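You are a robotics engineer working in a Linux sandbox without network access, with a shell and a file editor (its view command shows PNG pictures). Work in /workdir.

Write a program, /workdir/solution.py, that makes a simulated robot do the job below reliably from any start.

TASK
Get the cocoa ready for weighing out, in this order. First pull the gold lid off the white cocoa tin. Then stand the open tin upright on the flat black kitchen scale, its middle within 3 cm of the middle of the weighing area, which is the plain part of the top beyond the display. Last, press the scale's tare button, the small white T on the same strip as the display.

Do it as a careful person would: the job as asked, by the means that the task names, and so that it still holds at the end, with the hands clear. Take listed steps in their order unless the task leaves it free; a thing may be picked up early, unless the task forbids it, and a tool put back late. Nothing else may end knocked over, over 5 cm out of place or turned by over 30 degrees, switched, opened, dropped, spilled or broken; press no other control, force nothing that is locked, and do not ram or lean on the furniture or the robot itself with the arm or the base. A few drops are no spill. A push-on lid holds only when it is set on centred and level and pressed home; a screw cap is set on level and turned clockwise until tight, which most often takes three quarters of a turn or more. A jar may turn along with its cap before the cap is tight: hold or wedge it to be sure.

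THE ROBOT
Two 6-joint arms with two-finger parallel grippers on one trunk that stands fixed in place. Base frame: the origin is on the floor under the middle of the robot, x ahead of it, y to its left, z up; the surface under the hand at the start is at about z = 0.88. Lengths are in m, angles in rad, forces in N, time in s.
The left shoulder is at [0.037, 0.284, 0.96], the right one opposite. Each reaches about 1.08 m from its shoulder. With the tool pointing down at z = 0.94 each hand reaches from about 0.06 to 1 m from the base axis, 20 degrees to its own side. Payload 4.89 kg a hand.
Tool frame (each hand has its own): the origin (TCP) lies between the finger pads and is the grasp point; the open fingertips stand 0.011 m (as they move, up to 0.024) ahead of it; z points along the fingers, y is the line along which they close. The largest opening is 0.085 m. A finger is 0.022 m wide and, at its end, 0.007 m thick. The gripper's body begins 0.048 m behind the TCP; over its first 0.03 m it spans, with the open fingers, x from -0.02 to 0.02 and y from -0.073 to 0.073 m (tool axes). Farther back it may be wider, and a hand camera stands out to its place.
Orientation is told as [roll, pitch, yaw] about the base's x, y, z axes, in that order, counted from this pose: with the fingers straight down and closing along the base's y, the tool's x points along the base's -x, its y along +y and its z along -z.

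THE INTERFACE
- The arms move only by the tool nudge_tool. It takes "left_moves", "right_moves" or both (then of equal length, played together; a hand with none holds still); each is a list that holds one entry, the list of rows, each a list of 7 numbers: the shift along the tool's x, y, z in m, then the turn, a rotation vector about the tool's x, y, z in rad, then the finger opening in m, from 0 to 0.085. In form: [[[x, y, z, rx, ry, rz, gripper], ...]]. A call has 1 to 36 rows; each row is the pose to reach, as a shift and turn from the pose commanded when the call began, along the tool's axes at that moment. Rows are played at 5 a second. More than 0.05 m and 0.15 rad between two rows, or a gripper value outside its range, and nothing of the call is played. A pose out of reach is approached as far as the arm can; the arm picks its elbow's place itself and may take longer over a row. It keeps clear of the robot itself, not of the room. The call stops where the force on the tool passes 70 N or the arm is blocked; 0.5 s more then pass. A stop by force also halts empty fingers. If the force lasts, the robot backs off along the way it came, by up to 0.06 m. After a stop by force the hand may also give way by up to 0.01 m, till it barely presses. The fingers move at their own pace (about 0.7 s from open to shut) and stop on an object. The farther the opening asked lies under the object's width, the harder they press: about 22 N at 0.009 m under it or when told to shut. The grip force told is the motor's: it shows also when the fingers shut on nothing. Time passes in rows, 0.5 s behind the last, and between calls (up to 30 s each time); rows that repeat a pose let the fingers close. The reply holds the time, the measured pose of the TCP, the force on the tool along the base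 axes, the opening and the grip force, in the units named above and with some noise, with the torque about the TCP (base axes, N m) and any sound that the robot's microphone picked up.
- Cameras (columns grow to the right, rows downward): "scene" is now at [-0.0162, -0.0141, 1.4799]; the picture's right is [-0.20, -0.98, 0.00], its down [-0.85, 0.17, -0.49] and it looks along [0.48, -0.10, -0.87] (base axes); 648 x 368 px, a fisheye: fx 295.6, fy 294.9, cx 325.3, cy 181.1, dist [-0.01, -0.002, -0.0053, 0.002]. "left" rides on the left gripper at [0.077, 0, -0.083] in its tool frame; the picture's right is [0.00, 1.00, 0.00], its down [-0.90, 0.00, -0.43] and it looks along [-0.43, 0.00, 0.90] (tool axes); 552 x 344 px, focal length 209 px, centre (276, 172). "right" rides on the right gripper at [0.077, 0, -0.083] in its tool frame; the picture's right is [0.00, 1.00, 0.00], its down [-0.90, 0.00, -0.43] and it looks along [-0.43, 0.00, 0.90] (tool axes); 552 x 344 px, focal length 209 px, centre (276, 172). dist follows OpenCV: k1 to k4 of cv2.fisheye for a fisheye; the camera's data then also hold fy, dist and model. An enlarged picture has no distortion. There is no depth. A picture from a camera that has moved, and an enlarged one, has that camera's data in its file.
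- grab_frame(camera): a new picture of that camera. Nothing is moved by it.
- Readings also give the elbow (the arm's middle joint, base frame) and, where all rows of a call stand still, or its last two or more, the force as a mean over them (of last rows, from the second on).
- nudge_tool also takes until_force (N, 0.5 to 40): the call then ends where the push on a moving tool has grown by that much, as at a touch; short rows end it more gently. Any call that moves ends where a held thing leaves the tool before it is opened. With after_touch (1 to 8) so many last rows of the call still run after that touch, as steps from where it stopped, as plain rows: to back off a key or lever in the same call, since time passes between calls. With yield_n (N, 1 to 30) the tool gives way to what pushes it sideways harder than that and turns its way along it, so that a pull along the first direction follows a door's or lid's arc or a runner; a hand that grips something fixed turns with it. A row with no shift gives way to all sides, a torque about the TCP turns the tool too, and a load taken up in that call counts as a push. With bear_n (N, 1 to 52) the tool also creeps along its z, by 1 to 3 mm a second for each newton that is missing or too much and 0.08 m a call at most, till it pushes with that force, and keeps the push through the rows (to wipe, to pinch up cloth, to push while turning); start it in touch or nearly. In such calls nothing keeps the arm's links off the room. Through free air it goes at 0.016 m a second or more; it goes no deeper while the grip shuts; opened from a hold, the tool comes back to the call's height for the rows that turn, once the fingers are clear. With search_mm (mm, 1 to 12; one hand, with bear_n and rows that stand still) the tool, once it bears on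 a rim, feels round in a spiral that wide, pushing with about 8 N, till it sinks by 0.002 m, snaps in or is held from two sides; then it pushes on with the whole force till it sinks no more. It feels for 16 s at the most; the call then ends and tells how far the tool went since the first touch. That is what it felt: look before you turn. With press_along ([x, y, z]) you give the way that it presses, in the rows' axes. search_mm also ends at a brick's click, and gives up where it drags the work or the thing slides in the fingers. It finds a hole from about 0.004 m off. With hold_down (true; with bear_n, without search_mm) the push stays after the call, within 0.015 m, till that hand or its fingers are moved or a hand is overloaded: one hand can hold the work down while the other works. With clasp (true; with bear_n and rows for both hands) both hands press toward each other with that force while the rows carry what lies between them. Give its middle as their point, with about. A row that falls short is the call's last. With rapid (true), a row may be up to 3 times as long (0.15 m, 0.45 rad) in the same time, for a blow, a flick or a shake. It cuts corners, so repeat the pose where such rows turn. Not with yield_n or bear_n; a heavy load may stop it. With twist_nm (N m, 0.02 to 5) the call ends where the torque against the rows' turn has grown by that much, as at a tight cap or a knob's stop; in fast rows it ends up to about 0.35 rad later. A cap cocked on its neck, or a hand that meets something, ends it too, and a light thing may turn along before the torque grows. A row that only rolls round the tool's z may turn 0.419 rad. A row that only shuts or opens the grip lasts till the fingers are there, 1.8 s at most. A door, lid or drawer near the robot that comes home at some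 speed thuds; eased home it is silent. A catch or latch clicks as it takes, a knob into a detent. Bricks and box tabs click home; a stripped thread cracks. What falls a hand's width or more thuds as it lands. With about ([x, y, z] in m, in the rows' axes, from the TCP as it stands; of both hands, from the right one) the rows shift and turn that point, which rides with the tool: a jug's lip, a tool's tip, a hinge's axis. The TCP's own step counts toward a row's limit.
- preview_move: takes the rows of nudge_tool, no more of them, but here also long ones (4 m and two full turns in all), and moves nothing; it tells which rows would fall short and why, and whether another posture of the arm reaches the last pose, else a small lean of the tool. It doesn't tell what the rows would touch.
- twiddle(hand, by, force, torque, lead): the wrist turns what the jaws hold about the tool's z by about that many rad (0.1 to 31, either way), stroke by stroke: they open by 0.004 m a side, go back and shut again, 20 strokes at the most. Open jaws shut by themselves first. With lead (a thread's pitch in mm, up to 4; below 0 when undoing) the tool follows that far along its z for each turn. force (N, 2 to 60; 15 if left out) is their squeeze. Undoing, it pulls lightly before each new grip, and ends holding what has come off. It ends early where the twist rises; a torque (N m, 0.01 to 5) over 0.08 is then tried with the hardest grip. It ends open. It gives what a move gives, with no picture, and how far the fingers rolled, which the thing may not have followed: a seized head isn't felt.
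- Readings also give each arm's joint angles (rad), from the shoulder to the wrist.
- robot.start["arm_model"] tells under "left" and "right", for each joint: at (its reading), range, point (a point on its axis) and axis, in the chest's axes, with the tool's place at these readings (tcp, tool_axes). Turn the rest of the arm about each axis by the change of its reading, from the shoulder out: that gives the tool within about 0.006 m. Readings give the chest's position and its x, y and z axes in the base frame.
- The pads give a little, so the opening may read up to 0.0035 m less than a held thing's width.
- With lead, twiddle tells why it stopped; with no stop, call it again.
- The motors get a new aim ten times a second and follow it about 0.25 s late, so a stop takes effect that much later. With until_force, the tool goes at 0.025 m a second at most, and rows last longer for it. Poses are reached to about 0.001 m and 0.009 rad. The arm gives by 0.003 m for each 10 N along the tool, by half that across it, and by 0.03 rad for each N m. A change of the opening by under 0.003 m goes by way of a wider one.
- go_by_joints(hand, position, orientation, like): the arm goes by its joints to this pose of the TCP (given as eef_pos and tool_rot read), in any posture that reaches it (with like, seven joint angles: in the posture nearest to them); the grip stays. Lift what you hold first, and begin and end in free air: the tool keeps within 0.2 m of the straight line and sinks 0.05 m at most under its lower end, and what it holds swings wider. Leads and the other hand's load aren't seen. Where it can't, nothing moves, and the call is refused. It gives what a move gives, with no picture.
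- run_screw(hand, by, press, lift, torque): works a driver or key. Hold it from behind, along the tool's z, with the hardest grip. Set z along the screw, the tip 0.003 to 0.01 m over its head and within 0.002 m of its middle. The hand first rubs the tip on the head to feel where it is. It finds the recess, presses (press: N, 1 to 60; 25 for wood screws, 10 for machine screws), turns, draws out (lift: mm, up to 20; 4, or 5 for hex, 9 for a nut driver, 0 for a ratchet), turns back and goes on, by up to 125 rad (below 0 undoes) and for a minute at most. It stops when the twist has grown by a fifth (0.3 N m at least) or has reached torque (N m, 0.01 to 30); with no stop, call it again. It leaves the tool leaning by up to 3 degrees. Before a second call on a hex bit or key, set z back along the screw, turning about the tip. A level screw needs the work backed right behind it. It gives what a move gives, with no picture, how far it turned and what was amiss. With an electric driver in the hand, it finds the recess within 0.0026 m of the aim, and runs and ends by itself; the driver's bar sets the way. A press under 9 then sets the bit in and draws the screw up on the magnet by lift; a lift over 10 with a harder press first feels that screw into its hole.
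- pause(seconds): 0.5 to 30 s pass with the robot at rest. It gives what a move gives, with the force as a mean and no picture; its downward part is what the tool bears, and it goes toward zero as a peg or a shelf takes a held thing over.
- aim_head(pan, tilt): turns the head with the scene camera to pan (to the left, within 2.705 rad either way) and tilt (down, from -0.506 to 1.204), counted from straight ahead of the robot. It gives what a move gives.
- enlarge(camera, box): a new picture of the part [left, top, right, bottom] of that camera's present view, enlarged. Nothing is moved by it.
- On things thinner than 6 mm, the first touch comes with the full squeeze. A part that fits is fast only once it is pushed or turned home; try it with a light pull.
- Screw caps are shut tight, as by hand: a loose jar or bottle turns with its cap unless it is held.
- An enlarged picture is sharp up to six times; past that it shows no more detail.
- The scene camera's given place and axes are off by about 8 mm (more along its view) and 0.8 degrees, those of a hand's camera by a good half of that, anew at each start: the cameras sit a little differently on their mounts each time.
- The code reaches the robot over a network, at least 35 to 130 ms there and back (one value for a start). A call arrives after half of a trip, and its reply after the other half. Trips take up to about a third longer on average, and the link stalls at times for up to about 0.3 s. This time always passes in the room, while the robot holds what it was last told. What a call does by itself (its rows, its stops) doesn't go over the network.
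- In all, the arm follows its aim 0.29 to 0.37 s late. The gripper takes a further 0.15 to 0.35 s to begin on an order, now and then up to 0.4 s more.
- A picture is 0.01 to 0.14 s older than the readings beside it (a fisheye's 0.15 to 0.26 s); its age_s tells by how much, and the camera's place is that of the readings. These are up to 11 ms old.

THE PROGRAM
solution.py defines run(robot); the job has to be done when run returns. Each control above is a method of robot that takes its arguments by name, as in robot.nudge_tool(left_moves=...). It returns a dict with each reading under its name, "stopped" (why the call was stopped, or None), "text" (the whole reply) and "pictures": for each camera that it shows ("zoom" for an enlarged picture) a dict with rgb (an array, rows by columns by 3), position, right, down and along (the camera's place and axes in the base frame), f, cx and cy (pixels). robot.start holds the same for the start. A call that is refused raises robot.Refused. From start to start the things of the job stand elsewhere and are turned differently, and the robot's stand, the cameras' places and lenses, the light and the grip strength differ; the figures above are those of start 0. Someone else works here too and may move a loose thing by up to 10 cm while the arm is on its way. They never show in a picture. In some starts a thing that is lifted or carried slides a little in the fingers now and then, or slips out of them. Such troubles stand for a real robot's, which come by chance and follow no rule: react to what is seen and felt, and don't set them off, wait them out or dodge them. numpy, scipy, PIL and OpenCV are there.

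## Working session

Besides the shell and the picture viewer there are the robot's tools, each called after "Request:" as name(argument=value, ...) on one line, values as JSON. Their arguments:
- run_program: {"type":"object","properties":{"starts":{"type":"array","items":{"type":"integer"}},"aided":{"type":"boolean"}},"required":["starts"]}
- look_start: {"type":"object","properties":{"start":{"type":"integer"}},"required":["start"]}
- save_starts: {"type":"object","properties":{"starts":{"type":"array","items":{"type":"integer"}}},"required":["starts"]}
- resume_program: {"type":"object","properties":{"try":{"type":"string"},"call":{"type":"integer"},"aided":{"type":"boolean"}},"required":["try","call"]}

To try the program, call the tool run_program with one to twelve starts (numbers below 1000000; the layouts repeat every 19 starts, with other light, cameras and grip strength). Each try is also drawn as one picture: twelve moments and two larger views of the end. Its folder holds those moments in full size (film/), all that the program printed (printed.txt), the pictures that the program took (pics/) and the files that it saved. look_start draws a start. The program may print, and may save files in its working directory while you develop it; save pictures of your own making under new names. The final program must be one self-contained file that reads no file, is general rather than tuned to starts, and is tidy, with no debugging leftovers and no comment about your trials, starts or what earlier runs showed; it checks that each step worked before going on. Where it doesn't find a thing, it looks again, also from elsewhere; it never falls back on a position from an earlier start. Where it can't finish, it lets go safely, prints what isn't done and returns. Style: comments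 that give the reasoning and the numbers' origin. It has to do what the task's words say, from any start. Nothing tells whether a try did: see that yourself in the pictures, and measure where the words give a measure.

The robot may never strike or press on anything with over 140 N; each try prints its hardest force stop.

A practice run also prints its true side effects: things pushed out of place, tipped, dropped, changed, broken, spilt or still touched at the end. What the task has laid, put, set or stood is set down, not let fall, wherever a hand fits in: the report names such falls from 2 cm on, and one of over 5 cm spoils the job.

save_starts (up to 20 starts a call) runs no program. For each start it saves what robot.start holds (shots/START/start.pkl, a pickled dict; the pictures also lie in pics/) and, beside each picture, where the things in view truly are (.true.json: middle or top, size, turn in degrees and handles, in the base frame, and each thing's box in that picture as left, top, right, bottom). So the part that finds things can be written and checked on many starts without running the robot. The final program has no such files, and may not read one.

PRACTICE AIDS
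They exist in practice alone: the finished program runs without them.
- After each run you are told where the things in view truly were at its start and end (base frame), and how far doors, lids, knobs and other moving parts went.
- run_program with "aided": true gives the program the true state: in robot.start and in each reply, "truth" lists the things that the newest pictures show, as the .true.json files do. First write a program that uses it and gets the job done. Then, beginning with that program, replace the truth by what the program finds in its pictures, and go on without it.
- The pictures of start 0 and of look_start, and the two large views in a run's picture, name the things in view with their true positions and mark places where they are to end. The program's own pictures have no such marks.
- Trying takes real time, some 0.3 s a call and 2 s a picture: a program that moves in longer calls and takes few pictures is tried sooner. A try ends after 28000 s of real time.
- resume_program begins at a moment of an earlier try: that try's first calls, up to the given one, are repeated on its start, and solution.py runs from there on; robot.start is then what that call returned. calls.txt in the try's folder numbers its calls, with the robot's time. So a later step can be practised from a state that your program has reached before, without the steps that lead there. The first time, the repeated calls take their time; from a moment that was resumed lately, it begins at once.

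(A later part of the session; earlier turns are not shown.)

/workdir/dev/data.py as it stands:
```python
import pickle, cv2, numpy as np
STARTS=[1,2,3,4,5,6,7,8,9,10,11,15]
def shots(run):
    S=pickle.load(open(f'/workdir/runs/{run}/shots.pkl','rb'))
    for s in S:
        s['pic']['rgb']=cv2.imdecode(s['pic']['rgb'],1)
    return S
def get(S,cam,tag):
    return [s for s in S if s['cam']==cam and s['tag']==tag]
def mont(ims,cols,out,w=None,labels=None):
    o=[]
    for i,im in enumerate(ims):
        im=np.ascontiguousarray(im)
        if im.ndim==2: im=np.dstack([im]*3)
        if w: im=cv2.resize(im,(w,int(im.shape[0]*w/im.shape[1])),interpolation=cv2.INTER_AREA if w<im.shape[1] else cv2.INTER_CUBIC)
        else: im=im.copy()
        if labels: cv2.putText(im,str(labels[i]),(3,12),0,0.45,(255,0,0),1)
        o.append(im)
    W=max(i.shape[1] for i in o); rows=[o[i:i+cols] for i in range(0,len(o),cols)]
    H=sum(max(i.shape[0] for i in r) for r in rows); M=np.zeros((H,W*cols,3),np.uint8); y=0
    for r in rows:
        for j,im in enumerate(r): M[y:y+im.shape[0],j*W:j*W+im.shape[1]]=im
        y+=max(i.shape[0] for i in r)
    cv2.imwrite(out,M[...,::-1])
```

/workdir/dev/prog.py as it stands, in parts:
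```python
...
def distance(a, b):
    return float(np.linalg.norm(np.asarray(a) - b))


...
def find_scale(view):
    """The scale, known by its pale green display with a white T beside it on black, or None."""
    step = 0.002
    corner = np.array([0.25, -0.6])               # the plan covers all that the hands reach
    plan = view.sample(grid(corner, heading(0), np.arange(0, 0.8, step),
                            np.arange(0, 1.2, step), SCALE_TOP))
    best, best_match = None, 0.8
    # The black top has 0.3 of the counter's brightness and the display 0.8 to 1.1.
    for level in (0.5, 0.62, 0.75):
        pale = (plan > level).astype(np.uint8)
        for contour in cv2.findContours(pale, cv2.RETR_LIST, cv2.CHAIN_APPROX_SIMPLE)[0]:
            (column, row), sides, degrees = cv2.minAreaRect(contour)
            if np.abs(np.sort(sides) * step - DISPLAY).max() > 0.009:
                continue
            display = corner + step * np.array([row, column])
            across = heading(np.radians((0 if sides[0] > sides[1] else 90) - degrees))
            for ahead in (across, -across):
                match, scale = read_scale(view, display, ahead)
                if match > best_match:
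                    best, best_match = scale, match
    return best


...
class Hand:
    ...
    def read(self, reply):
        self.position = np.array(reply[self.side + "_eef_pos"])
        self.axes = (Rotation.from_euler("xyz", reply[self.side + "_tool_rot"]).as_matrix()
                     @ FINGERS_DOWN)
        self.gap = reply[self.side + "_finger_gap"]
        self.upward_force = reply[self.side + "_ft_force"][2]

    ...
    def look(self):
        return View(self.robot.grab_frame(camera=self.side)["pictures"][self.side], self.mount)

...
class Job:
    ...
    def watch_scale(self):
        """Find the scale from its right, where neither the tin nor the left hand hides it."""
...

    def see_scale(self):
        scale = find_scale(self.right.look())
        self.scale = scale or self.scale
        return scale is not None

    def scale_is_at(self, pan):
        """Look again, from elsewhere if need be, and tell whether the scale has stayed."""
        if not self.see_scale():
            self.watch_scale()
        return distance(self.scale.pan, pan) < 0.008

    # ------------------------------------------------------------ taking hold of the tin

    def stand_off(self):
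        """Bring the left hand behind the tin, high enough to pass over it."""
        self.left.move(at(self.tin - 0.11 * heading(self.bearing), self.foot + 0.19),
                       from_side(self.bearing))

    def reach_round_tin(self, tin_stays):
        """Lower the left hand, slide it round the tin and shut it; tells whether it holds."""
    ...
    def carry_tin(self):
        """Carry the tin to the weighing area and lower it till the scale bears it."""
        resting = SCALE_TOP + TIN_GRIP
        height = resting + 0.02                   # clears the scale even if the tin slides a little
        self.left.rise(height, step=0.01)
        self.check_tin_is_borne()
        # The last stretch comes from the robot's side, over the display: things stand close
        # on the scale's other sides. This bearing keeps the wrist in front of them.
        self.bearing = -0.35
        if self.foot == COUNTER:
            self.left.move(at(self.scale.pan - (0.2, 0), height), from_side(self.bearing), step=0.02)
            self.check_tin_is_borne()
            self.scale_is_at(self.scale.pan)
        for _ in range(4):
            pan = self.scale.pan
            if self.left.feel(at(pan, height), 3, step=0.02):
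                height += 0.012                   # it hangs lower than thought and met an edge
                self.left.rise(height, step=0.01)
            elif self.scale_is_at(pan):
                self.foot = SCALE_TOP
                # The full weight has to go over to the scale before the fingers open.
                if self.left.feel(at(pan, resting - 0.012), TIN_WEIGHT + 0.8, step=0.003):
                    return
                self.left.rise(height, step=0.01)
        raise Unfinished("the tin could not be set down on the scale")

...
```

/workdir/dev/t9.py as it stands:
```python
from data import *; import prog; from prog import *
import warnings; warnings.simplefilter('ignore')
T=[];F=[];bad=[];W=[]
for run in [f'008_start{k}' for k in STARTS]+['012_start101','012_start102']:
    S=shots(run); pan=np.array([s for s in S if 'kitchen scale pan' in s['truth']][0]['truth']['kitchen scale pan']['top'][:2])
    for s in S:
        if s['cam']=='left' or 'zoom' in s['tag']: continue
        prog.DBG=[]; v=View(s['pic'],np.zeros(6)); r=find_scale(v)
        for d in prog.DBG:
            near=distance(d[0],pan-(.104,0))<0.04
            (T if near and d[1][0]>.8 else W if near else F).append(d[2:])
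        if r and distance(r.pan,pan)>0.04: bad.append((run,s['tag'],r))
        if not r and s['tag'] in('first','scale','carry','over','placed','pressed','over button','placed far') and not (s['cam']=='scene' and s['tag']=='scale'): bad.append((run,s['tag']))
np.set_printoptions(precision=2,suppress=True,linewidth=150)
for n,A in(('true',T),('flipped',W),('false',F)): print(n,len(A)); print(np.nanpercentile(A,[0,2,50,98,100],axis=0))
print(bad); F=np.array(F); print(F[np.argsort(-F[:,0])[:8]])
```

```bash
cd /workdir/dev && sed -i "s/; F=np.array(F); print.*/; F=np.array(F+W); F=F[(F[:,2]>2)\&(F[:,3]>1.03)\&(F[:,3]<1.2)\&(F[:,4]>.3)\&(F[:,5]<.35)]; print(F[np.argsort(-F[:,0])[:5]])/" t9.py && python t9.py | tail -6; python - <<'EOF'
import re
s=open('prog.py').read()
s=re.sub(r"    DBG.append.*\n","",s)
a=s.index('    def see_scale'); b=s.index('    # ------------------------------------------------------------ taking hold')
s=s[:a]+'''    def see_scale(self):
        """Look from where the right hand is; nobody moves a thing by more than 0.1 m."""
        scale = find_scale(self.right.look())
        if scale is None or distance(scale.pan, self.scale.pan) > 0.15:
            return False
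        self.scale = scale
        return True

    def scale_stays(self):
        """Whether the scale is where it was. Any doubt is settled by a look from elsewhere."""
        pan = self.scale.pan
        if not self.see_scale() or distance(self.scale.pan, pan) > 0.008:
            self.watch_scale()
        return distance(self.scale.pan, pan) <= 0.008

'''+s[b:]
s=s.replace("self.scale_is_at(self.scale.pan)","self.scale_stays()").replace("self.scale_is_at(pan)","self.scale_stays()")
open('prog.py','w').write(s)
EOF
python t6.py; cd ..; grep -v -E "LOOK|find_lid" runs/012_start101/log.txt | cut -c1-175 | tail -58
```

```text
[]
[[0.82 0.92 3.56 1.08 0.42 0.06 0.3 ]
 [0.81 0.92 3.55 1.08 0.42 0.08 0.3 ]
 [0.8  0.91 3.54 1.08 0.42 0.11 0.3 ]
 [0.76 0.56 2.04 1.03 0.38 0.3  0.44]
 [0.4  0.7  3.3  1.17 0.34 0.01 0.2 ]]
1 scene 14 18 cal 1.1 0.16 [0.1, 0.5, 0.8, 1.4, 1.2] [(1, False), (1, False), (1, True), (3, False)]
2 scene 3 8 cal 1.3 0.23 [1.1, 1.3, 1.8, 2.0, 1.7] [(2, False), (4, False), (1, True), (1, False)]
3 scene 11 11 cal 1.4 0.31 [0.9, 1.0, 0.9, 1.0, 1.8] [(1, False), (1, False), (0, True), (3, False)]
4 scene 3 8 cal 1.0 0.28 [0.3, 0.2, 0.6, 0.9, 1.7] [(2, False), (3, False), (3, True), (2, False)]
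5 scene 11 22 cal 1.1 0.18 [0.6, 0.7, 0.6, 1.5, 1.4] [(1, False), (1, False), (1, True), (2, False)]
6 scene 18 18 cal 1.4 0.20 [1.1, 1.1, 0.9, 1.3, 1.0] []
7 scene 23 29 cal 1.0 0.14 [0.9, 0.9, 1.0, 1.7, 2.3] [(1, False), (1, False), (3, True), (2, False)]
8 scene 16 25 cal 0.9 0.21 [1.7, 1.8, 1.5, 1.0, 1.3] []
9 scene 5 9 cal 1.3 0.20 [0.2, 0.3, 0.2, 1.2, 1.0] [(2, False), (0, False), (0, True), (0, False)]
10 scene 32 36 cal 0.9 0.25 [0.4, 0.6, 0.7, 1.5, 1.3] [(2, False), (3, False), (2, True), (4, False)]
11 scene 9 7 cal 0.8 0.19 [0.2, 0.9, 1.2, 2.1, 1.9] [(2, False), (3, False), (1, True), (0, False)]
15 scene 5 14 cal 1.3 0.18 [1.1, 1.1, 0.8, 1.3, 1.6] [(1, False), (1, False), (1, True), (1, False)]
22 l 32.2 hold_closed_tin/reach_round_tin/move [0.3547, -0.0513, 0.9399] F [0.1, 0.2, -0.3] gap 0.0852 0.1 
24 l 36.7 hold_closed_tin/reach_round_tin/feel [0.4185, -0.0974, 0.9393] F [-0.1, -0.3, 0.5] gap 0.0852 0.2 
26 l 38.5 hold_closed_tin/reach_round_tin/load [0.4185, -0.0974, 0.9393] F [0.7, -0.2, 0.0] gap 0.0852 0.1 
27 l 40.6 hold_closed_tin/reach_round_tin/grip [0.4184, -0.0974, 0.9393] F [0.7, -0.4, 0.2] gap 0.0771 30.3 
28 r 42.8 pull_lid/find_room_for_lid/move [0.412, -0.266, 1.1991] F [0.8, -1.1, 0.5] gap 0.0851 0.1 
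     free_spots [[0.4183, -0.2586], [0.4326, -0.3078], [0.4548, -0.3528]]
30 r 45.5 pull_lid/grip_lid/move [0.4466, -0.1164, 1.0347] F [-0.3, -0.3, -0.2] gap 0.0851 0.1 
31 r 47.0 pull_lid/grip_lid/move [0.4488, -0.1187, 1.0339] F [-0.1, 0.1, -0.3] gap 0.0851 0.1 
32 r 49.3 pull_lid/grip_lid/feel [0.4488, -0.1185, 1.0049] F [0.7, 0.1, -0.2] gap 0.0851 0.1 
33 r 51.5 pull_lid/grip_lid/feel [0.4252, -0.1028, 1.0054] F [2.0, 0.3, -0.7] gap 0.0851 0.6 
34 r 53.2 pull_lid/grip_lid/grip [0.4254, -0.1028, 1.0057] F [1.0, 0.3, 2.0] gap 0.0855 26.8 
35 r 54.9 pull_lid/grip_lid/grip [0.4253, -0.1028, 1.0055] F [2.3, -0.2, -1.5] gap 0.0853 0.4 
36 r 56.8 pull_lid/grip_lid/move [0.4476, -0.1183, 1.0043] F [0.3, 0.6, 0.6] gap 0.0853 0.2 
37 r 58.5 pull_lid/grip_lid/move [0.4442, -0.1239, 1.005] F [0.3, 0.2, 0.4] gap 0.0853 0.1 
38 r 60.9 pull_lid/grip_lid/feel [0.4245, -0.1041, 1.005] F [0.0, -0.1, -0.1] gap 0.0853 0.0 
39 r 63.0 pull_lid/grip_lid/grip [0.4243, -0.1038, 1.0056] F [3.1, -0.6, 3.4] gap 0.0841 29.3 
40 r 66.3 pull_lid/rise/move [0.4252, -0.103, 1.0341] F [1.0, -0.1, -0.3] gap 0.0841 29.9 ['heard: pop']
41 r 68.8 pull_lid/lay_down_lid/move [0.4238, -0.2633, 1.0352] F [0.0, 1.3, -0.5] gap 0.0841 29.6 
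42 r 70.8 pull_lid/lay_down_lid/move [0.4258, -0.2645, 0.9179] F [-0.3, 0.2, 0.7] gap 0.0841 29.1 
43 r 73.1 pull_lid/lay_down_lid/feel [0.425, -0.2645, 0.8945] F [-0.7, -0.2, 0.9] gap 0.0841 29.6 ['stopped in row 8 (right hand): the force on the tool changed']
44 r 74.2 lay_down_lid/slide_off_lid/grip [0.4241, -0.2645, 0.8948] F [0.0, 0.4, 0.9] gap 0.0853 0.0 
45 r 76.5 lay_down_lid/slide_off_lid/move [0.4513, -0.2935, 0.8969] F [0.2, -0.5, 0.2] gap 0.0853 0.1 
46 r 78.1 slide_off_lid/rise/move [0.4518, -0.2926, 0.9192] F [0.4, -0.1, 0.4] gap 0.0853 0.0 
47 r 79.6 lay_down_lid/slide_off_lid/grip [0.4517, -0.2934, 0.9193] F [0.8, -0.4, 0.3] gap 0.0704 0.1 
48 r 81.1 _run_code/pull_lid/grip [0.4517, -0.2934, 0.9193] F [0.0, 0.2, -0.5] gap 0.0851 0.1 
49 r 83.8 pull_lid/rise/move [0.4512, -0.2923, 1.1793] F [-0.3, -0.2, -0.3] gap 0.0851 0.0 
50 r 86.3 pull_lid/watch_tin/move [0.3828, -0.073, 1.1789] F [0.3, -0.5, 0.1] gap 0.0851 0.1 
52 r 91.8 stand_tin_on_scale/watch_scale/move [0.6145, -0.1056, 1.1194] F [0.0, 0.5, 0.4] gap 0.0851 0.2 
     find_scale [[0.718, 0.1389], [0.6151, 0.0808], [0.9998, 0.0187], False]
54 l 94.0 carry_tin/rise/move [0.419, -0.0972, 0.9777] F [-0.2, 0.1, -3.5] gap 0.0771 29.7 
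55 l 95.7 carry_tin/check_tin_is_borne/load [0.419, -0.0972, 0.9776] F [0.4, -0.8, -2.7] gap 0.0771 29.9 
56 l 99.5 stand_tin_on_scale/carry_tin/move [0.518, 0.1385, 0.978] F [-0.5, 0.0, -2.8] gap 0.0771 29.7 
57 l 101.2 carry_tin/check_tin_is_borne/load [0.5181, 0.1386, 0.9781] F [1.4, 0.5, -2.4] gap 0.0771 29.6 
     find_scale [[0.718, 0.1379], [0.615, 0.0808], [0.9998, 0.0186], False]
59 l 110.5 stand_tin_on_scale/carry_tin/feel [0.7176, 0.1373, 0.978] F [0.2, -0.2, -3.1] gap 0.0771 30.0 
     find_scale [[0.718, 0.1377], [0.6149, 0.0807], [0.9999, 0.0166], False]
61 l 113.4 stand_tin_on_scale/carry_tin/feel [0.7187, 0.1375, 0.9574] F [0.5, 0.0, -2.9] gap 0.0771 29.8 ['stopped in row 10 (left hand): the force on the tool changed']
62 l 114.9 stand_tin_on_scale/let_go_of_tin/grip [0.7186, 0.1375, 0.9575] F [-0.3, -0.4, -0.2] gap 0.0852 0.1 
63 l 117.6 stand_tin_on_scale/let_go_of_tin/move [0.6243, 0.172, 0.9579] F [0.3, 0.2, 0.3] gap 0.0852 0.1 
64 l 119.7 let_go_of_tin/rise/move [0.623, 0.1709, 1.086] F [-0.1, 0.3, 0.1] gap 0.0852 0.0 
65 r 121.2 tin_stands_right/watch_scale/move [0.6178, -0.1023, 1.1194] F [-0.3, -1.1, 0.3] gap 0.0851 0.1 
     find_scale [[0.718, 0.1393], [0.6153, 0.0807], [0.9997, 0.0226], True]
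     find_open_tin [[0.7207, 0.1395], 0.898]
68 l 124.1 _run_code/press_tare/move [0.5051, 0.3128, 1.0873] F [0.2, 0.4, 0.4] gap 0.0852 0.2 
69 r 126.2 _run_code/press_tare/grip [0.6178, -0.1021, 1.1194] F [-0.8, -0.1, 0.4] gap 0.0 23.5 
70 r 128.5 _run_code/press_tare/move [0.5967, 0.0505, 1.0508] F [0.3, -0.2, 0.8] gap 0.0 23.4 
     find_scale [[0.718, 0.1361], [0.6151, 0.0791], [0.9998, 0.0204], True]
72 r 130.4 _run_code/press_tare/move [0.6151, 0.0789, 0.9896] F [0.5, 0.8, -0.3] gap 0.0 23.8 
     find_scale [[0.718, 0.1369], [0.6155, 0.0786], [0.9996, 0.0278], True]
74 r 132.3 _run_code/press_tare/move [0.615, 0.0789, 0.9375] F [0.5, 0.7, -1.4] gap 0.0 24.0 
75 r 134.6 _run_code/press_tare/feel [0.616, 0.0779, 0.9228] F [-0.1, 0.9, 2.2] gap 0.0 19.8 ['heard: click', 'stopped in row 8 (right hand): the force on the tool changed']
76 r 136.2 press_tare/rise/move [0.6154, 0.0777, 0.9902] F [0.6, 0.0, 0.0] gap 0.0 23.8 
     find_scale [[0.718, 0.1362], [0.6152, 0.0787], [0.9998, 0.0211], False]
78 r 138.1 _run_code/press_tare/move [0.5959, 0.0474, 1.0498] F [-0.6, -0.3, -0.4] gap 0.0 23.9 
79 r 140.2 _run_code/press_tare/grip [0.5959, 0.0474, 1.0498] F [0.1, 0.9, -0.7] gap 0.0855 0.0 
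80 r 142.5 press_tare/watch_scale/move [0.6181, -0.1035, 1.1204] F [0.2, 0.5, 0.1] gap 0.0855 0.0 
     find_scale [[0.718, 0.139], [0.6151, 0.0807], [0.9998, 0.0193], False]
     find_open_tin [[0.7207, 0.1395], 0.898]
```

```bash
cd /workdir && sed -i 's/best, best_match = None, 0.8$/best, best_match = None, 0.85/' dev/prog.py && cat dev/prog.py dev/wrap.py > solution.py && cat > dev/ev.sh <<'EOF'
#!/bin/bash
# unusual events per run
for d in /workdir/runs/$1_start*; do echo "== $(basename $d) calls $(wc -l < $d/calls.txt) $(tail -1 $d/printed.txt | cut -c1-150)"; grep -E "left the tool|thud|blocked|out of reach|crack" $d/log.txt | cut -c1-200; echo "   $(grep -c fit_mount $d/log.txt) fits, none: $(grep None $d/log.txt | awk '{print $1}' | sort | uniq -c | tr -s ' \n' ' ') lidgap $(grep 'grip_lid/grip' $d/log.txt | sed 's/.*gap //' | awk '$2>10{printf "%s ",$1}') touch $(grep -E 'carry_tin/feel|lay_down_lid/feel|press_tare/feel' $d/log.txt | grep stopped | sed 's/.*, \([0-9.]*\)\] F.*/\1/' | tr '\n' ' ')"; done
EOF
chmod +x dev/ev.sh
```

```text
(no output)
```

Request:
run_program(starts=[201,202,203,204,205,206,207,208])

```text
start 201: the program ran to its end; ended at 148 s after 83 calls; force stops 0; side effects: none; picture: runs/013_start201/film.png
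truly, at the start (base frame, m): cocoa tin middle [0.534, 0.056, 0.943], turned 72.0 degrees; kitchen scale pan top [0.768, 0.185, 0.898], turned -90.0 degrees; lid middle [0.534, 0.056, 1.0], turned 72.0 degrees; microwave power dial middle [0.741, 0.376, 1.074], turned to 180.0 degrees (shut 0.0, open 180.0); used plate middle [0.72, -0.075, 0.89], turned -90.0 degrees; mug middle [0.73, -0.25, 0.927], turned 180.0 degrees; microwave timer dial middle [0.741, 0.376, 0.977], turned to 0.0 degrees (shut 0.0, open 300.0); tea towel middle [0.563, 0.52, 0.883], its own corners [[0.449, 0.353, 0.881], [0.454, 0.355, 0.883], [0.453, 0.361, 0.884], [0.453, 0.366, 0.886]], 27% lying open; top drawer middle [0.612, -0.099, 0.761], slid to 0.0 (shut 0.0, open 0.475)
truly, at the end (base frame, m): cocoa tin middle [0.771, 0.185, 0.961], turned 75.0 degrees; kitchen scale pan top [0.768, 0.185, 0.898], turned -90.0 degrees; kitchen scale tare button middle [0.664, 0.13, 0.899], slid to -0.0 (shut 0.0, open 0.002); microwave power dial middle [0.741, 0.376, 1.074], turned to 180.0 degrees (shut 0.0, open 180.0); microwave timer dial middle [0.741, 0.376, 0.977], turned to 0.0 degrees (shut 0.0, open 300.0); crumb middle [0.536, 0.258, 0.883], turned -75.0 degrees; used plate middle [0.72, -0.075, 0.89], turned -90.0 degrees; crumb middle [0.533, 0.222, 0.883], turned -4.0 degrees; crumb middle [0.544, 0.208, 0.883], turned -23.0 degrees; tea towel middle [0.563, 0.52, 0.883], its own corners [[0.449, 0.353, 0.881], [0.454, 0.355, 0.883], [0.453, 0.361, 0.884], [0.453, 0.366, 0.886]], 27% lying open; crumb middle [0.524, 0.204, 0.882], turned 20.0 degrees; lid middle [0.53, -0.088, 0.889], turned 74.0 degrees; crumb middle [0.532, 0.189, 0.883], turned -66.0 degrees; used cup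 middle [0.845, 0.045, 0.92], turned 70.0 degrees; mug middle [0.73, -0.25, 0.927], turned 180.0 degrees; crumb middle [0.542, 0.157, 0.882], turned 77.0 degrees
truly, parts that move: microwave power dial turns from 0 (shut) to 180 (open) degrees: 180 at the start, 180 to 180 on the way, 180 at the end; microwave timer dial turns from 0 (shut) to 300 (open) degrees: 0 at the start, 0 to 0 on the way, 0 at the end; top drawer slides from 0 (shut) to 475 (open) mm: 0 at the start, 0 to 0 on the way, 0 at the end; microwave door turns from 0 (shut) to 100 (open) degrees: 0 at the start, 0 to 0 on the way, 0 at the end; dial turns from 0 (shut) to 355 (open) degrees: 0 at the start, 0 to 0 on the way, 0 at the end; kettle lid turns from 0 (shut) to 82 (open) degrees: -0 at the start, -0 to -0 on the way, -0 at the end; kitchen scale tare button slides from 0 (shut) to 2 (open) mm: -0 at the start, -0 to 1.4 on the way, -0 at the end; kettle switch turns from 0 (shut) to 14 (open) degrees: 0 at the start, 0 to 0 on the way, 0 at the end
Done: the open tin stands on the scale, and the scale is tared.

start 202: the program ran to its end; ended at 163 s after 95 calls; force stops 0; side effects: none; picture: runs/013_start202/film.png
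truly, at the start (base frame, m): cocoa tin middle [0.585, -0.041, 0.943], turned -12.0 degrees; kitchen scale pan top [0.818, 0.135, 0.898], turned -90.0 degrees; kitchen scale tare button middle [0.714, 0.08, 0.899], slid to -0.0 (shut 0.0, open 0.002); lid middle [0.585, -0.041, 1.0], turned -12.0 degrees; microwave power dial middle [0.791, 0.326, 1.074], turned to 180.0 degrees (shut 0.0, open 180.0); microwave timer dial middle [0.791, 0.326, 0.977], turned to 0.0 degrees (shut 0.0, open 300.0); tea towel middle [0.613, 0.47, 0.883], its own corners [[0.499, 0.303, 0.881], [0.504, 0.305, 0.883], [0.503, 0.311, 0.884], [0.503, 0.316, 0.886]], 27% lying open; kitchen scale middle [0.8, 0.135, 0.889], turned -90.0 degrees
truly, at the end (base frame, m): cocoa tin middle [0.818, 0.134, 0.961], turned -10.0 degrees; kitchen scale pan top [0.818, 0.135, 0.898], turned -90.0 degrees; kitchen scale tare button middle [0.714, 0.08, 0.899], slid to -0.0 (shut 0.0, open 0.002); microwave power dial middle [0.791, 0.326, 1.074], turned to 180.0 degrees (shut 0.0, open 180.0); microwave timer dial middle [0.791, 0.326, 0.977], turned to 0.0 degrees (shut 0.0, open 300.0); crumb middle [0.586, 0.208, 0.883], turned -75.0 degrees; used plate middle [0.77, -0.125, 0.89], turned -90.0 degrees; crumb middle [0.559, 0.181, 0.883], turned -59.0 degrees; crumb middle [0.583, 0.172, 0.883], turned -4.0 degrees; crumb middle [0.592, 0.167, 0.883], turned -17.0 degrees; crumb middle [0.584, 0.159, 0.882], turned 165.0 degrees; crumb middle [0.573, 0.155, 0.882], turned 21.0 degrees; tea towel middle [0.613, 0.47, 0.883], its own corners [[0.499, 0.303, 0.881], [0.504, 0.305, 0.883], [0.503, 0.311, 0.884], [0.503, 0.316, 0.886]], 27% lying open; crumb middle [0.577, 0.147, 0.883], turned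 -32.0 degrees; used cup middle [0.895, -0.005, 0.92], turned 70.0 degrees; mug middle [0.78, -0.3, 0.927], turned 180.0 degrees
truly, parts that move: kitchen scale tare button slides from 0 (shut) to 2 (open) mm: -0 at the start, -0 to 1.5 on the way, -0 at the end; microwave power dial turns from 0 (shut) to 180 (open) degrees: 180 at the start, 180 to 180 on the way, 180 at the end; microwave timer dial turns from 0 (shut) to 300 (open) degrees: 0 at the start, 0 to 0 on the way, 0 at the end; microwave door turns from 0 (shut) to 100 (open) degrees: 0 at the start, 0 to 0 on the way, 0 at the end; kettle switch turns from 0 (shut) to 14 (open) degrees: 0 at the start, 0 to 0 on the way, 0 at the end; kettle lid turns from 0 (shut) to 82 (open) degrees: -0 at the start, -0 to -0 on the way, -0 at the end; top drawer slides from 0 (shut) to 475 (open) mm: 0 at the start, 0 to 0 on the way, 0 at the end; second drawer slides from 0 (shut) to 475 (open) mm: 0 at the start, 0 to 0 on the way, 0 at the end
Looking for the tin: the left hand does not bear the tin's weight.
Done: the open tin stands on the scale, and the scale is tared.

start 203: the program ran to its end; ended at 143 s after 83 calls; force stops 0; side effects: none; picture: runs/013_start203/film.png
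truly, at the start (base frame, m): cocoa tin middle [0.561, 0.008, 0.943], turned -170.0 degrees; kitchen scale pan top [0.768, 0.135, 0.898], turned -90.0 degrees; kitchen scale tare button middle [0.664, 0.08, 0.899], slid to -0.0 (shut 0.0, open 0.002); lid middle [0.561, 0.008, 1.0], turned -170.0 degrees; microwave power dial middle [0.74, 0.326, 1.074], turned to 180.0 degrees (shut 0.0, open 180.0); microwave timer dial middle [0.74, 0.326, 0.977], turned to 0.0 degrees (shut 0.0, open 300.0); used plate middle [0.72, -0.125, 0.89], turned -90.0 degrees; tea towel middle [0.563, 0.47, 0.883], its own corners [[0.449, 0.303, 0.881], [0.454, 0.305, 0.883], [0.453, 0.312, 0.884], [0.453, 0.316, 0.886]], 27% lying open; mug middle [0.73, -0.3, 0.927], turned 180.0 degrees; top drawer middle [0.612, -0.149, 0.761], slid to 0.0 (shut 0.0, open 0.475); microwave door middle [0.768, 0.556, 1.021], turned to 0.0 degrees (shut 0.0, open 100.0)
truly, at the end (base frame, m): cocoa tin middle [0.768, 0.136, 0.961], turned -171.0 degrees; kitchen scale pan top [0.768, 0.135, 0.898], turned -90.0 degrees; kitchen scale tare button middle [0.664, 0.08, 0.899], slid to -0.0 (shut 0.0, open 0.002); microwave power dial middle [0.74, 0.326, 1.074], turned to 180.0 degrees (shut 0.0, open 180.0); microwave timer dial middle [0.74, 0.326, 0.977], turned to 0.0 degrees (shut 0.0, open 300.0); crumb middle [0.536, 0.208, 0.883], turned -75.0 degrees; used plate middle [0.731, -0.126, 0.89], turned -86.0 degrees; crumb middle [0.533, 0.172, 0.883], turned -4.0 degrees; crumb middle [0.544, 0.158, 0.883], turned -23.0 degrees; lid middle [0.556, -0.151, 0.889], turned -171.0 degrees; tea towel middle [0.563, 0.47, 0.883], its own corners [[0.449, 0.303, 0.881], [0.454, 0.305, 0.883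], [0.453, 0.312, 0.884], [0.453, 0.316, 0.886]], 27% lying open; crumb middle [0.524, 0.154, 0.882], turned 20.0 degrees; crumb middle [0.532, 0.139, 0.883], turned -66.0 degrees; used cup middle [0.845, -0.005, 0.92], turned 70.0 degrees; mug middle [0.73, -0.3, 0.927], turned 180.0 degrees; crumb middle [0.542, 0.107, 0.882], turned 77.0 degrees
truly, parts that move: kitchen scale tare button slides from 0 (shut) to 2 (open) mm: -0 at the start, -0 to 1.4 on the way, -0 at the end; microwave power dial turns from 0 (shut) to 180 (open) degrees: 180 at the start, 180 to 180 on the way, 180 at the end; microwave timer dial turns from 0 (shut) to 300 (open) degrees: 0 at the start, 0 to 0 on the way, 0 at the end; top drawer slides from 0 (shut) to 475 (open) mm: 0 at the start, 0 to 0 on the way, 0 at the end; microwave door turns from 0 (shut) to 100 (open) degrees: 0 at the start, 0 to 0 on the way, 0 at the end; dial turns from 0 (shut) to 355 (open) degrees: 0 at the start, 0 to 0 on the way, 0 at the end; kettle lid turns from 0 (shut) to 82 (open) degrees: -0 at the start, -0 to -0 on the way, -0 at the end; kettle switch turns from 0 (shut) to 14 (open) degrees: 0 at the start, 0 to 0 on the way, 0 at the end
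Done: the open tin stands on the scale, and the scale is tared.

start 204: the program ran to its end; ended at 133 s after 76 calls; force stops 0; side effects: none; picture: runs/013_start204/film.png
truly, at the start (base frame, m): cocoa tin middle [0.461, -0.123, 0.943], turned -89.0 degrees; kitchen scale pan top [0.718, 0.135, 0.898], turned -90.0 degrees; kitchen scale tare button middle [0.614, 0.08, 0.899], slid to -0.0 (shut 0.0, open 0.002); lid middle [0.461, -0.123, 1.0], turned -89.0 degrees; microwave power dial middle [0.691, 0.326, 1.074], turned to 180.0 degrees (shut 0.0, open 180.0); mug middle [0.68, -0.3, 0.927], turned 180.0 degrees; used plate middle [0.67, -0.125, 0.89], turned -90.0 degrees; microwave timer dial middle [0.691, 0.326, 0.977], turned to 0.0 degrees (shut 0.0, open 300.0); teapot lid middle [0.875, -0.194, 1.009], turned -90.0 degrees; worn sponge middle [0.782, -0.315, 0.892]; dish brush middle [0.728, -0.405, 0.9], turned 0.0 degrees; used cup middle [0.795, -0.005, 0.92], turned 70.0 degrees; kitchen scale middle [0.7, 0.135, 0.889], turned -90.0 degrees
truly, at the end (base frame, m): cocoa tin middle [0.718, 0.14, 0.961], turned -76.0 degrees; kitchen scale pan top [0.718, 0.135, 0.898], turned -90.0 degrees; kitchen scale tare button middle [0.614, 0.08, 0.899], slid to -0.0 (shut 0.0, open 0.002); microwave power dial middle [0.691, 0.326, 1.074], turned to 180.0 degrees (shut 0.0, open 180.0); microwave timer dial middle [0.691, 0.326, 0.977], turned to 0.0 degrees (shut 0.0, open 300.0); crumb middle [0.486, 0.208, 0.883], turned -75.0 degrees; used plate middle [0.67, -0.125, 0.89], turned -90.0 degrees; crumb middle [0.483, 0.172, 0.883], turned -4.0 degrees; tea towel middle [0.513, 0.47, 0.883], its own corners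 [[0.399, 0.303, 0.881], [0.404, 0.305, 0.883], [0.403, 0.311, 0.884], [0.403, 0.316, 0.886]], 27% lying open; crumb middle [0.494, 0.158, 0.883], turned -23.0 degrees; crumb middle [0.474, 0.154, 0.882], turned 20.0 degrees; crumb middle [0.482, 0.139, 0.883], turned -66.0 degrees; used cup middle [0.795, -0.005, 0.92], turned 70.0 degrees; mug middle [0.68, -0.3, 0.927], turned 180.0 degrees; crumb middle [0.492, 0.107, 0.882], turned 77.0 degrees; teapot lid middle [0.875, -0.194, 1.009], turned -90.0 degrees
truly, parts that move: kitchen scale tare button slides from 0 (shut) to 2 (open) mm: -0 at the start, -0 to 1.5 on the way, -0 at the end; microwave power dial turns from 0 (shut) to 180 (open) degrees: 180 at the start, 180 to 180 on the way, 180 at the end; microwave timer dial turns from 0 (shut) to 300 (open) degrees: 0 at the start, 0 to 0 on the way, 0 at the end; top drawer slides from 0 (shut) to 475 (open) mm: 0 at the start, 0 to 0 on the way, 0 at the end; microwave door turns from 0 (shut) to 100 (open) degrees: 0 at the start, 0 to 0 on the way, 0 at the end; dial turns from 0 (shut) to 355 (open) degrees: 0 at the start, 0 to 0 on the way, 0 at the end; second drawer slides from 0 (shut) to 475 (open) mm: 0 at the start, 0 to 0 on the way, 0 at the end; kettle lid turns from 0 (shut) to 82 (open) degrees: -0 at the start, -0 to -0 on the way, -0 at the end
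Done: the open tin stands on the scale, and the scale is tared.

start 205: the program ran to its end; ended at 176 s after 102 calls; force stops 0; side effects: none; picture: runs/013_start205/film.png
truly, at the start (base frame, m): cocoa tin middle [0.404, -0.173, 0.943], turned -83.0 degrees; kitchen scale pan top [0.718, 0.085, 0.898], turned -90.0 degrees; kitchen scale tare button middle [0.614, 0.03, 0.899], slid to -0.0 (shut 0.0, open 0.002); lid middle [0.404, -0.173, 1.0], turned -83.0 degrees; microwave power dial middle [0.69, 0.276, 1.074], turned to 180.0 degrees (shut 0.0, open 180.0); mug middle [0.68, -0.35, 0.927], turned 180.0 degrees; used plate middle [0.67, -0.175, 0.89], turned -90.0 degrees; microwave timer dial middle [0.69, 0.276, 0.977], turned to 0.0 degrees (shut 0.0, open 300.0); teapot lid middle [0.875, -0.244, 1.009], turned -90.0 degrees; worn sponge middle [0.782, -0.365, 0.892]; dish brush middle [0.728, -0.455, 0.9], turned 0.0 degrees; kitchen scale middle [0.7, 0.085, 0.889], turned -90.0 degrees; teapot middle [0.875, -0.24, 0.939], turned -90.0 degrees; tea towel middle [0.513, 0.42, 0.883], its own corners [[0.399, 0.253, 0.881], [0.404, 0.255, 0.883], [0.403, 0.261, 0.884], [0.403, 0.266, 0.886]], 27% lying open; used cup middle [0.795, -0.055, 0.92], turned 70.0 degrees; top drawer middle [0.562, -0.199, 0.761], slid to 0.0 (shut 0.0, open 0.475)
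truly, at the end (base frame, m): cocoa tin middle [0.718, 0.082, 0.961], turned -64.0 degrees; kitchen scale pan top [0.718, 0.085, 0.898], turned -90.0 degrees; kitchen scale tare button middle [0.614, 0.03, 0.899], slid to -0.0 (shut 0.0, open 0.002); microwave power dial middle [0.69, 0.276, 1.074], turned to 180.0 degrees (shut 0.0, open 180.0); microwave timer dial middle [0.69, 0.276, 0.977], turned to 0.0 degrees (shut 0.0, open 300.0); crumb middle [0.486, 0.158, 0.883], turned -75.0 degrees; used plate middle [0.67, -0.175, 0.89], turned -90.0 degrees; crumb middle [0.483, 0.122, 0.883], turned -4.0 degrees; crumb middle [0.494, 0.108, 0.883], turned -23.0 degrees; crumb middle [0.474, 0.104, 0.882], turned 20.0 degrees; tea towel middle [0.513, 0.42, 0.883], its own corners [[0.399, 0.253, 0.881], [0.404, 0.255, 0.883], [0.403, 0.261, 0.884], [0.403, 0.266, 0.886]], 27% lying open; crumb middle [0.482, 0.089, 0.883], turned -66.0 degrees; used cup middle [0.795, -0.055, 0.92], turned 70.0 degrees; crumb middle [0.492, 0.057, 0.882], turned 77.0 degrees; mug middle [0.68, -0.35, 0.927], turned 180.0 degrees; teapot lid middle [0.875, -0.244, 1.009], turned -90.0 degrees
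truly, parts that move: kitchen scale tare button slides from 0 (shut) to 2 (open) mm: -0 at the start, -0 to 1.5 on the way, -0 at the end; microwave power dial turns from 0 (shut) to 180 (open) degrees: 180 at the start, 180 to 180 on the way, 180 at the end; microwave timer dial turns from 0 (shut) to 300 (open) degrees: 0 at the start, 0 to 0 on the way, 0 at the end; top drawer slides from 0 (shut) to 475 (open) mm: 0 at the start, 0 to 0 on the way, 0 at the end; microwave door turns from 0 (shut) to 100 (open) degrees: 0 at the start, 0 to 0 on the way, 0 at the end; dial turns from 0 (shut) to 355 (open) degrees: 0 at the start, 0 to 0 on the way, 0 at the end; second drawer slides from 0 (shut) to 475 (open) mm: 0 at the start, 0 to 0 on the way, 0 at the end; kettle lid turns from 0 (shut) to 82 (open) degrees: -0 at the start, -0 to -0 on the way, -0 at the end
Done: the open tin stands on the scale, and the scale is tared.

start 206: the program ran to its end; ended at 141 s after 82 calls; force stops 0; side effects: none; picture: runs/013_start206/film.png
truly, at the start (base frame, m): cocoa tin middle [0.555, -0.174, 0.943], turned 133.0 degrees; kitchen scale pan top [0.818, 0.135, 0.898], turned -90.0 degrees; kitchen scale tare button middle [0.714, 0.08, 0.899], slid to -0.0 (shut 0.0, open 0.002); lid middle [0.555, -0.174, 1.0], turned 133.0 degrees; microwave power dial middle [0.791, 0.326, 1.074], turned to 180.0 degrees (shut 0.0, open 180.0); mug middle [0.78, -0.3, 0.927], turned 180.0 degrees
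truly, at the end (base frame, m): cocoa tin middle [0.819, 0.137, 0.961], turned 148.0 degrees; kitchen scale pan top [0.818, 0.135, 0.898], turned -90.0 degrees; kitchen scale tare button middle [0.714, 0.08, 0.899], slid to -0.0 (shut 0.0, open 0.002); microwave power dial middle [0.791, 0.326, 1.074], turned to 180.0 degrees (shut 0.0, open 180.0); microwave timer dial middle [0.791, 0.326, 0.977], turned to 0.0 degrees (shut 0.0, open 300.0); crumb middle [0.586, 0.208, 0.883], turned -75.0 degrees; used plate middle [0.77, -0.125, 0.89], turned -90.0 degrees; crumb middle [0.559, 0.181, 0.883], turned -59.0 degrees; crumb middle [0.583, 0.172, 0.883], turned -4.0 degrees; tea towel middle [0.613, 0.47, 0.883], its own corners [[0.499, 0.303, 0.881], [0.504, 0.305, 0.883], [0.503, 0.311, 0.884], [0.503, 0.316, 0.886]], 27% lying open; crumb middle [0.594, 0.158, 0.883], turned -23.0 degrees; crumb middle [0.574, 0.154, 0.882], turned 20.0 degrees; crumb middle [0.582, 0.139, 0.883], turned -66.0 degrees; used cup middle [0.895, -0.005, 0.92], turned 70.0 degrees; mug middle [0.78, -0.3, 0.927], turned 180.0 degrees; crumb middle [0.592, 0.107, 0.882], turned 77.0 degrees
truly, parts that move: kitchen scale tare button slides from 0 (shut) to 2 (open) mm: -0 at the start, -0 to 1.5 on the way, -0 at the end; microwave power dial turns from 0 (shut) to 180 (open) degrees: 180 at the start, 180 to 180 on the way, 180 at the end; microwave timer dial turns from 0 (shut) to 300 (open) degrees: 0 at the start, 0 to 0 on the way, 0 at the end; microwave door turns from 0 (shut) to 100 (open) degrees: 0 at the start, 0 to 0 on the way, 0 at the end; top drawer slides from 0 (shut) to 475 (open) mm: 0 at the start, 0 to 0 on the way, 0 at the end; second drawer slides from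 0 (shut) to 475 (open) mm: 0 at the start, 0 to 0 on the way, 0 at the end; kettle lid turns from 0 (shut) to 82 (open) degrees: -0 at the start, -0 to -0 on the way, -0 at the end
Done: the open tin stands on the scale, and the scale is tared.

start 207: the program ran to its end; ended at 136 s after 78 calls; force stops 0; side effects: none; picture: runs/013_start207/film.png
truly, at the start (base frame, m): cocoa tin middle [0.482, -0.036, 0.943], turned -80.0 degrees; kitchen scale pan top [0.818, 0.185, 0.898], turned -90.0 degrees; kitchen scale tare button middle [0.714, 0.13, 0.899], slid to -0.0 (shut 0.0, open 0.002); lid middle [0.482, -0.036, 1.0], turned -80.0 degrees; microwave power dial middle [0.791, 0.376, 1.074], turned to 180.0 degrees (shut 0.0, open 180.0); microwave timer dial middle [0.791, 0.376, 0.977], turned to 0.0 degrees (shut 0.0, open 300.0); tea towel middle [0.613, 0.52, 0.883], its own corners [[0.499, 0.353, 0.881], [0.504, 0.355, 0.883], [0.503, 0.361, 0.884], [0.503, 0.366, 0.886]], 27% lying open; kitchen scale middle [0.8, 0.185, 0.889], turned -90.0 degrees; microwave door middle [0.818, 0.606, 1.021], turned to 0.0 degrees (shut 0.0, open 100.0)
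truly, at the end (base frame, m): cocoa tin middle [0.821, 0.187, 0.961], turned -76.0 degrees; kitchen scale pan top [0.818, 0.185, 0.898], turned -90.0 degrees; kitchen scale tare button middle [0.714, 0.13, 0.899], slid to -0.0 (shut 0.0, open 0.002); microwave power dial middle [0.791, 0.376, 1.074], turned to 180.0 degrees (shut 0.0, open 180.0); microwave timer dial middle [0.791, 0.376, 0.977], turned to 0.0 degrees (shut 0.0, open 300.0); crumb middle [0.586, 0.258, 0.883], turned -75.0 degrees; used plate middle [0.77, -0.075, 0.89], turned -90.0 degrees; crumb middle [0.583, 0.222, 0.883], turned -4.0 degrees; crumb middle [0.594, 0.208, 0.883], turned -23.0 degrees; tea towel middle [0.613, 0.52, 0.883], its own corners [[0.499, 0.353, 0.881], [0.504, 0.355, 0.883], [0.503, 0.361, 0.884], [0.503, 0.366, 0.886]], 27% lying open; crumb middle [0.574, 0.204, 0.882], turned 20.0 degrees; crumb middle [0.582, 0.189, 0.883], turned -66.0 degrees; used cup middle [0.895, 0.045, 0.92], turned 70.0 degrees; mug middle [0.78, -0.25, 0.927], turned 180.0 degrees; crumb middle [0.592, 0.157, 0.882], turned 77.0 degrees; teapot lid middle [0.975, -0.144, 1.009], turned -90.0 degrees
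truly, parts that move: kitchen scale tare button slides from 0 (shut) to 2 (open) mm: -0 at the start, -0 to 1.5 on the way, -0 at the end; microwave power dial turns from 0 (shut) to 180 (open) degrees: 180 at the start, 180 to 180 on the way, 180 at the end; microwave timer dial turns from 0 (shut) to 300 (open) degrees: 0 at the start, 0 to 0 on the way, 0 at the end; microwave door turns from 0 (shut) to 100 (open) degrees: 0 at the start, 0 to 0 on the way, 0 at the end; top drawer slides from 0 (shut) to 475 (open) mm: 0 at the start, 0 to 0 on the way, 0 at the end; second drawer slides from 0 (shut) to 475 (open) mm: 0 at the start, 0 to 0 on the way, 0 at the end; third drawer slides from 0 (shut) to 475 (open) mm: 0 at the start, 0 to 0 on the way, 0 at the end; kettle lid turns from 0 (shut) to 82 (open) degrees: -0 at the start, -0 to -0 on the way, -0 at the end
Done: the open tin stands on the scale, and the scale is tared.

start 208: the program ran to its end; ended at 153 s after 91 calls; force stops 0; side effects: none; picture: runs/013_start208/film.png
truly, at the start (base frame, m): cocoa tin middle [0.443, -0.052, 0.943], turned -169.0 degrees; kitchen scale pan top [0.768, 0.085, 0.898], turned -90.0 degrees; kitchen scale tare button middle [0.664, 0.03, 0.899], slid to -0.0 (shut 0.0, open 0.002); microwave power dial middle [0.74, 0.276, 1.074], turned to 180.0 degrees (shut 0.0, open 180.0); microwave timer dial middle [0.74, 0.276, 0.977], turned to 0.0 degrees (shut 0.0, open 300.0); lid middle [0.443, -0.052, 1.0], turned -169.0 degrees; microwave door middle [0.768, 0.506, 1.021], turned to 0.0 degrees (shut 0.0, open 100.0); tea towel middle [0.563, 0.42, 0.883], its own corners [[0.449, 0.253, 0.881], [0.454, 0.255, 0.883], [0.453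, 0.262, 0.884], [0.453, 0.266, 0.886]], 27% lying open; kitchen timer middle [0.95, 0.45, 1.167], turned -90.0 degrees; dial middle [0.95, 0.45, 1.198], turned to 0.0 degrees (shut 0.0, open 355.0); crumb middle [0.503, 0.034, 0.882], turned -51.0 degrees; crumb middle [0.524, 0.104, 0.882], turned 20.0 degrees; kitchen scale middle [0.75, 0.085, 0.889], turned -90.0 degrees; crumb middle [0.532, 0.089, 0.883], turned -66.0 degrees; microwave turntable middle [0.934, 0.498, 0.928], turned to 0.0 degrees (shut 0.0, open 90.0); used plate middle [0.72, -0.175, 0.89], turned -90.0 degrees
truly, at the end (base frame, m): cocoa tin middle [0.768, 0.085, 0.961], turned -157.0 degrees; kitchen scale pan top [0.768, 0.085, 0.898], turned -90.0 degrees; kitchen scale tare button middle [0.664, 0.03, 0.899], slid to -0.0 (shut 0.0, open 0.002); microwave power dial middle [0.74, 0.276, 1.074], turned to 180.0 degrees (shut 0.0, open 180.0); microwave timer dial middle [0.74, 0.276, 0.977], turned to 0.0 degrees (shut 0.0, open 300.0); crumb middle [0.536, 0.158, 0.883], turned -75.0 degrees; used plate middle [0.72, -0.175, 0.89], turned -90.0 degrees; crumb middle [0.533, 0.122, 0.883], turned -4.0 degrees; crumb middle [0.544, 0.108, 0.883], turned -23.0 degrees; tea towel middle [0.563, 0.42, 0.883], its own corners [[0.449, 0.253, 0.881], [0.454, 0.255, 0.883], [0.453, 0.262, 0.884], [0.453, 0.266, 0.886]], 27% lying open; crumb middle [0.524, 0.104, 0.882], turned 20.0 degrees; crumb middle [0.532, 0.089, 0.883], turned -66.0 degrees; used cup middle [0.845, -0.055, 0.92], turned 70.0 degrees; crumb middle [0.542, 0.057, 0.882], turned 77.0 degrees; mug middle [0.73, -0.35, 0.927], turned 180.0 degrees; teapot lid middle [0.925, -0.244, 1.009], turned -90.0 degrees
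truly, parts that move: kitchen scale tare button slides from 0 (shut) to 2 (open) mm: -0 at the start, -0 to 1.4 on the way, -0 at the end; microwave power dial turns from 0 (shut) to 180 (open) degrees: 180 at the start, 180 to 180 on the way, 180 at the end; microwave timer dial turns from 0 (shut) to 300 (open) degrees: 0 at the start, 0 to 0 on the way, 0 at the end; microwave door turns from 0 (shut) to 100 (open) degrees: 0 at the start, 0 to 0 on the way, 0 at the end; dial turns from 0 (shut) to 355 (open) degrees: 0 at the start, 0 to 0 on the way, 0 at the end; microwave turntable turns from 0 (shut) to 90 (open) degrees: 0 at the start, 0 to 0 on the way, 0 at the end; top drawer slides from 0 (shut) to 475 (open) mm: 0 at the start, 0 to 0 on the way, 0 at the end; second drawer slides from 0 (shut) to 475 (open) mm: 0 at the start, 0 to 0 on the way, 0 at the end
Done: the open tin stands on the scale, and the scale is tared.
```

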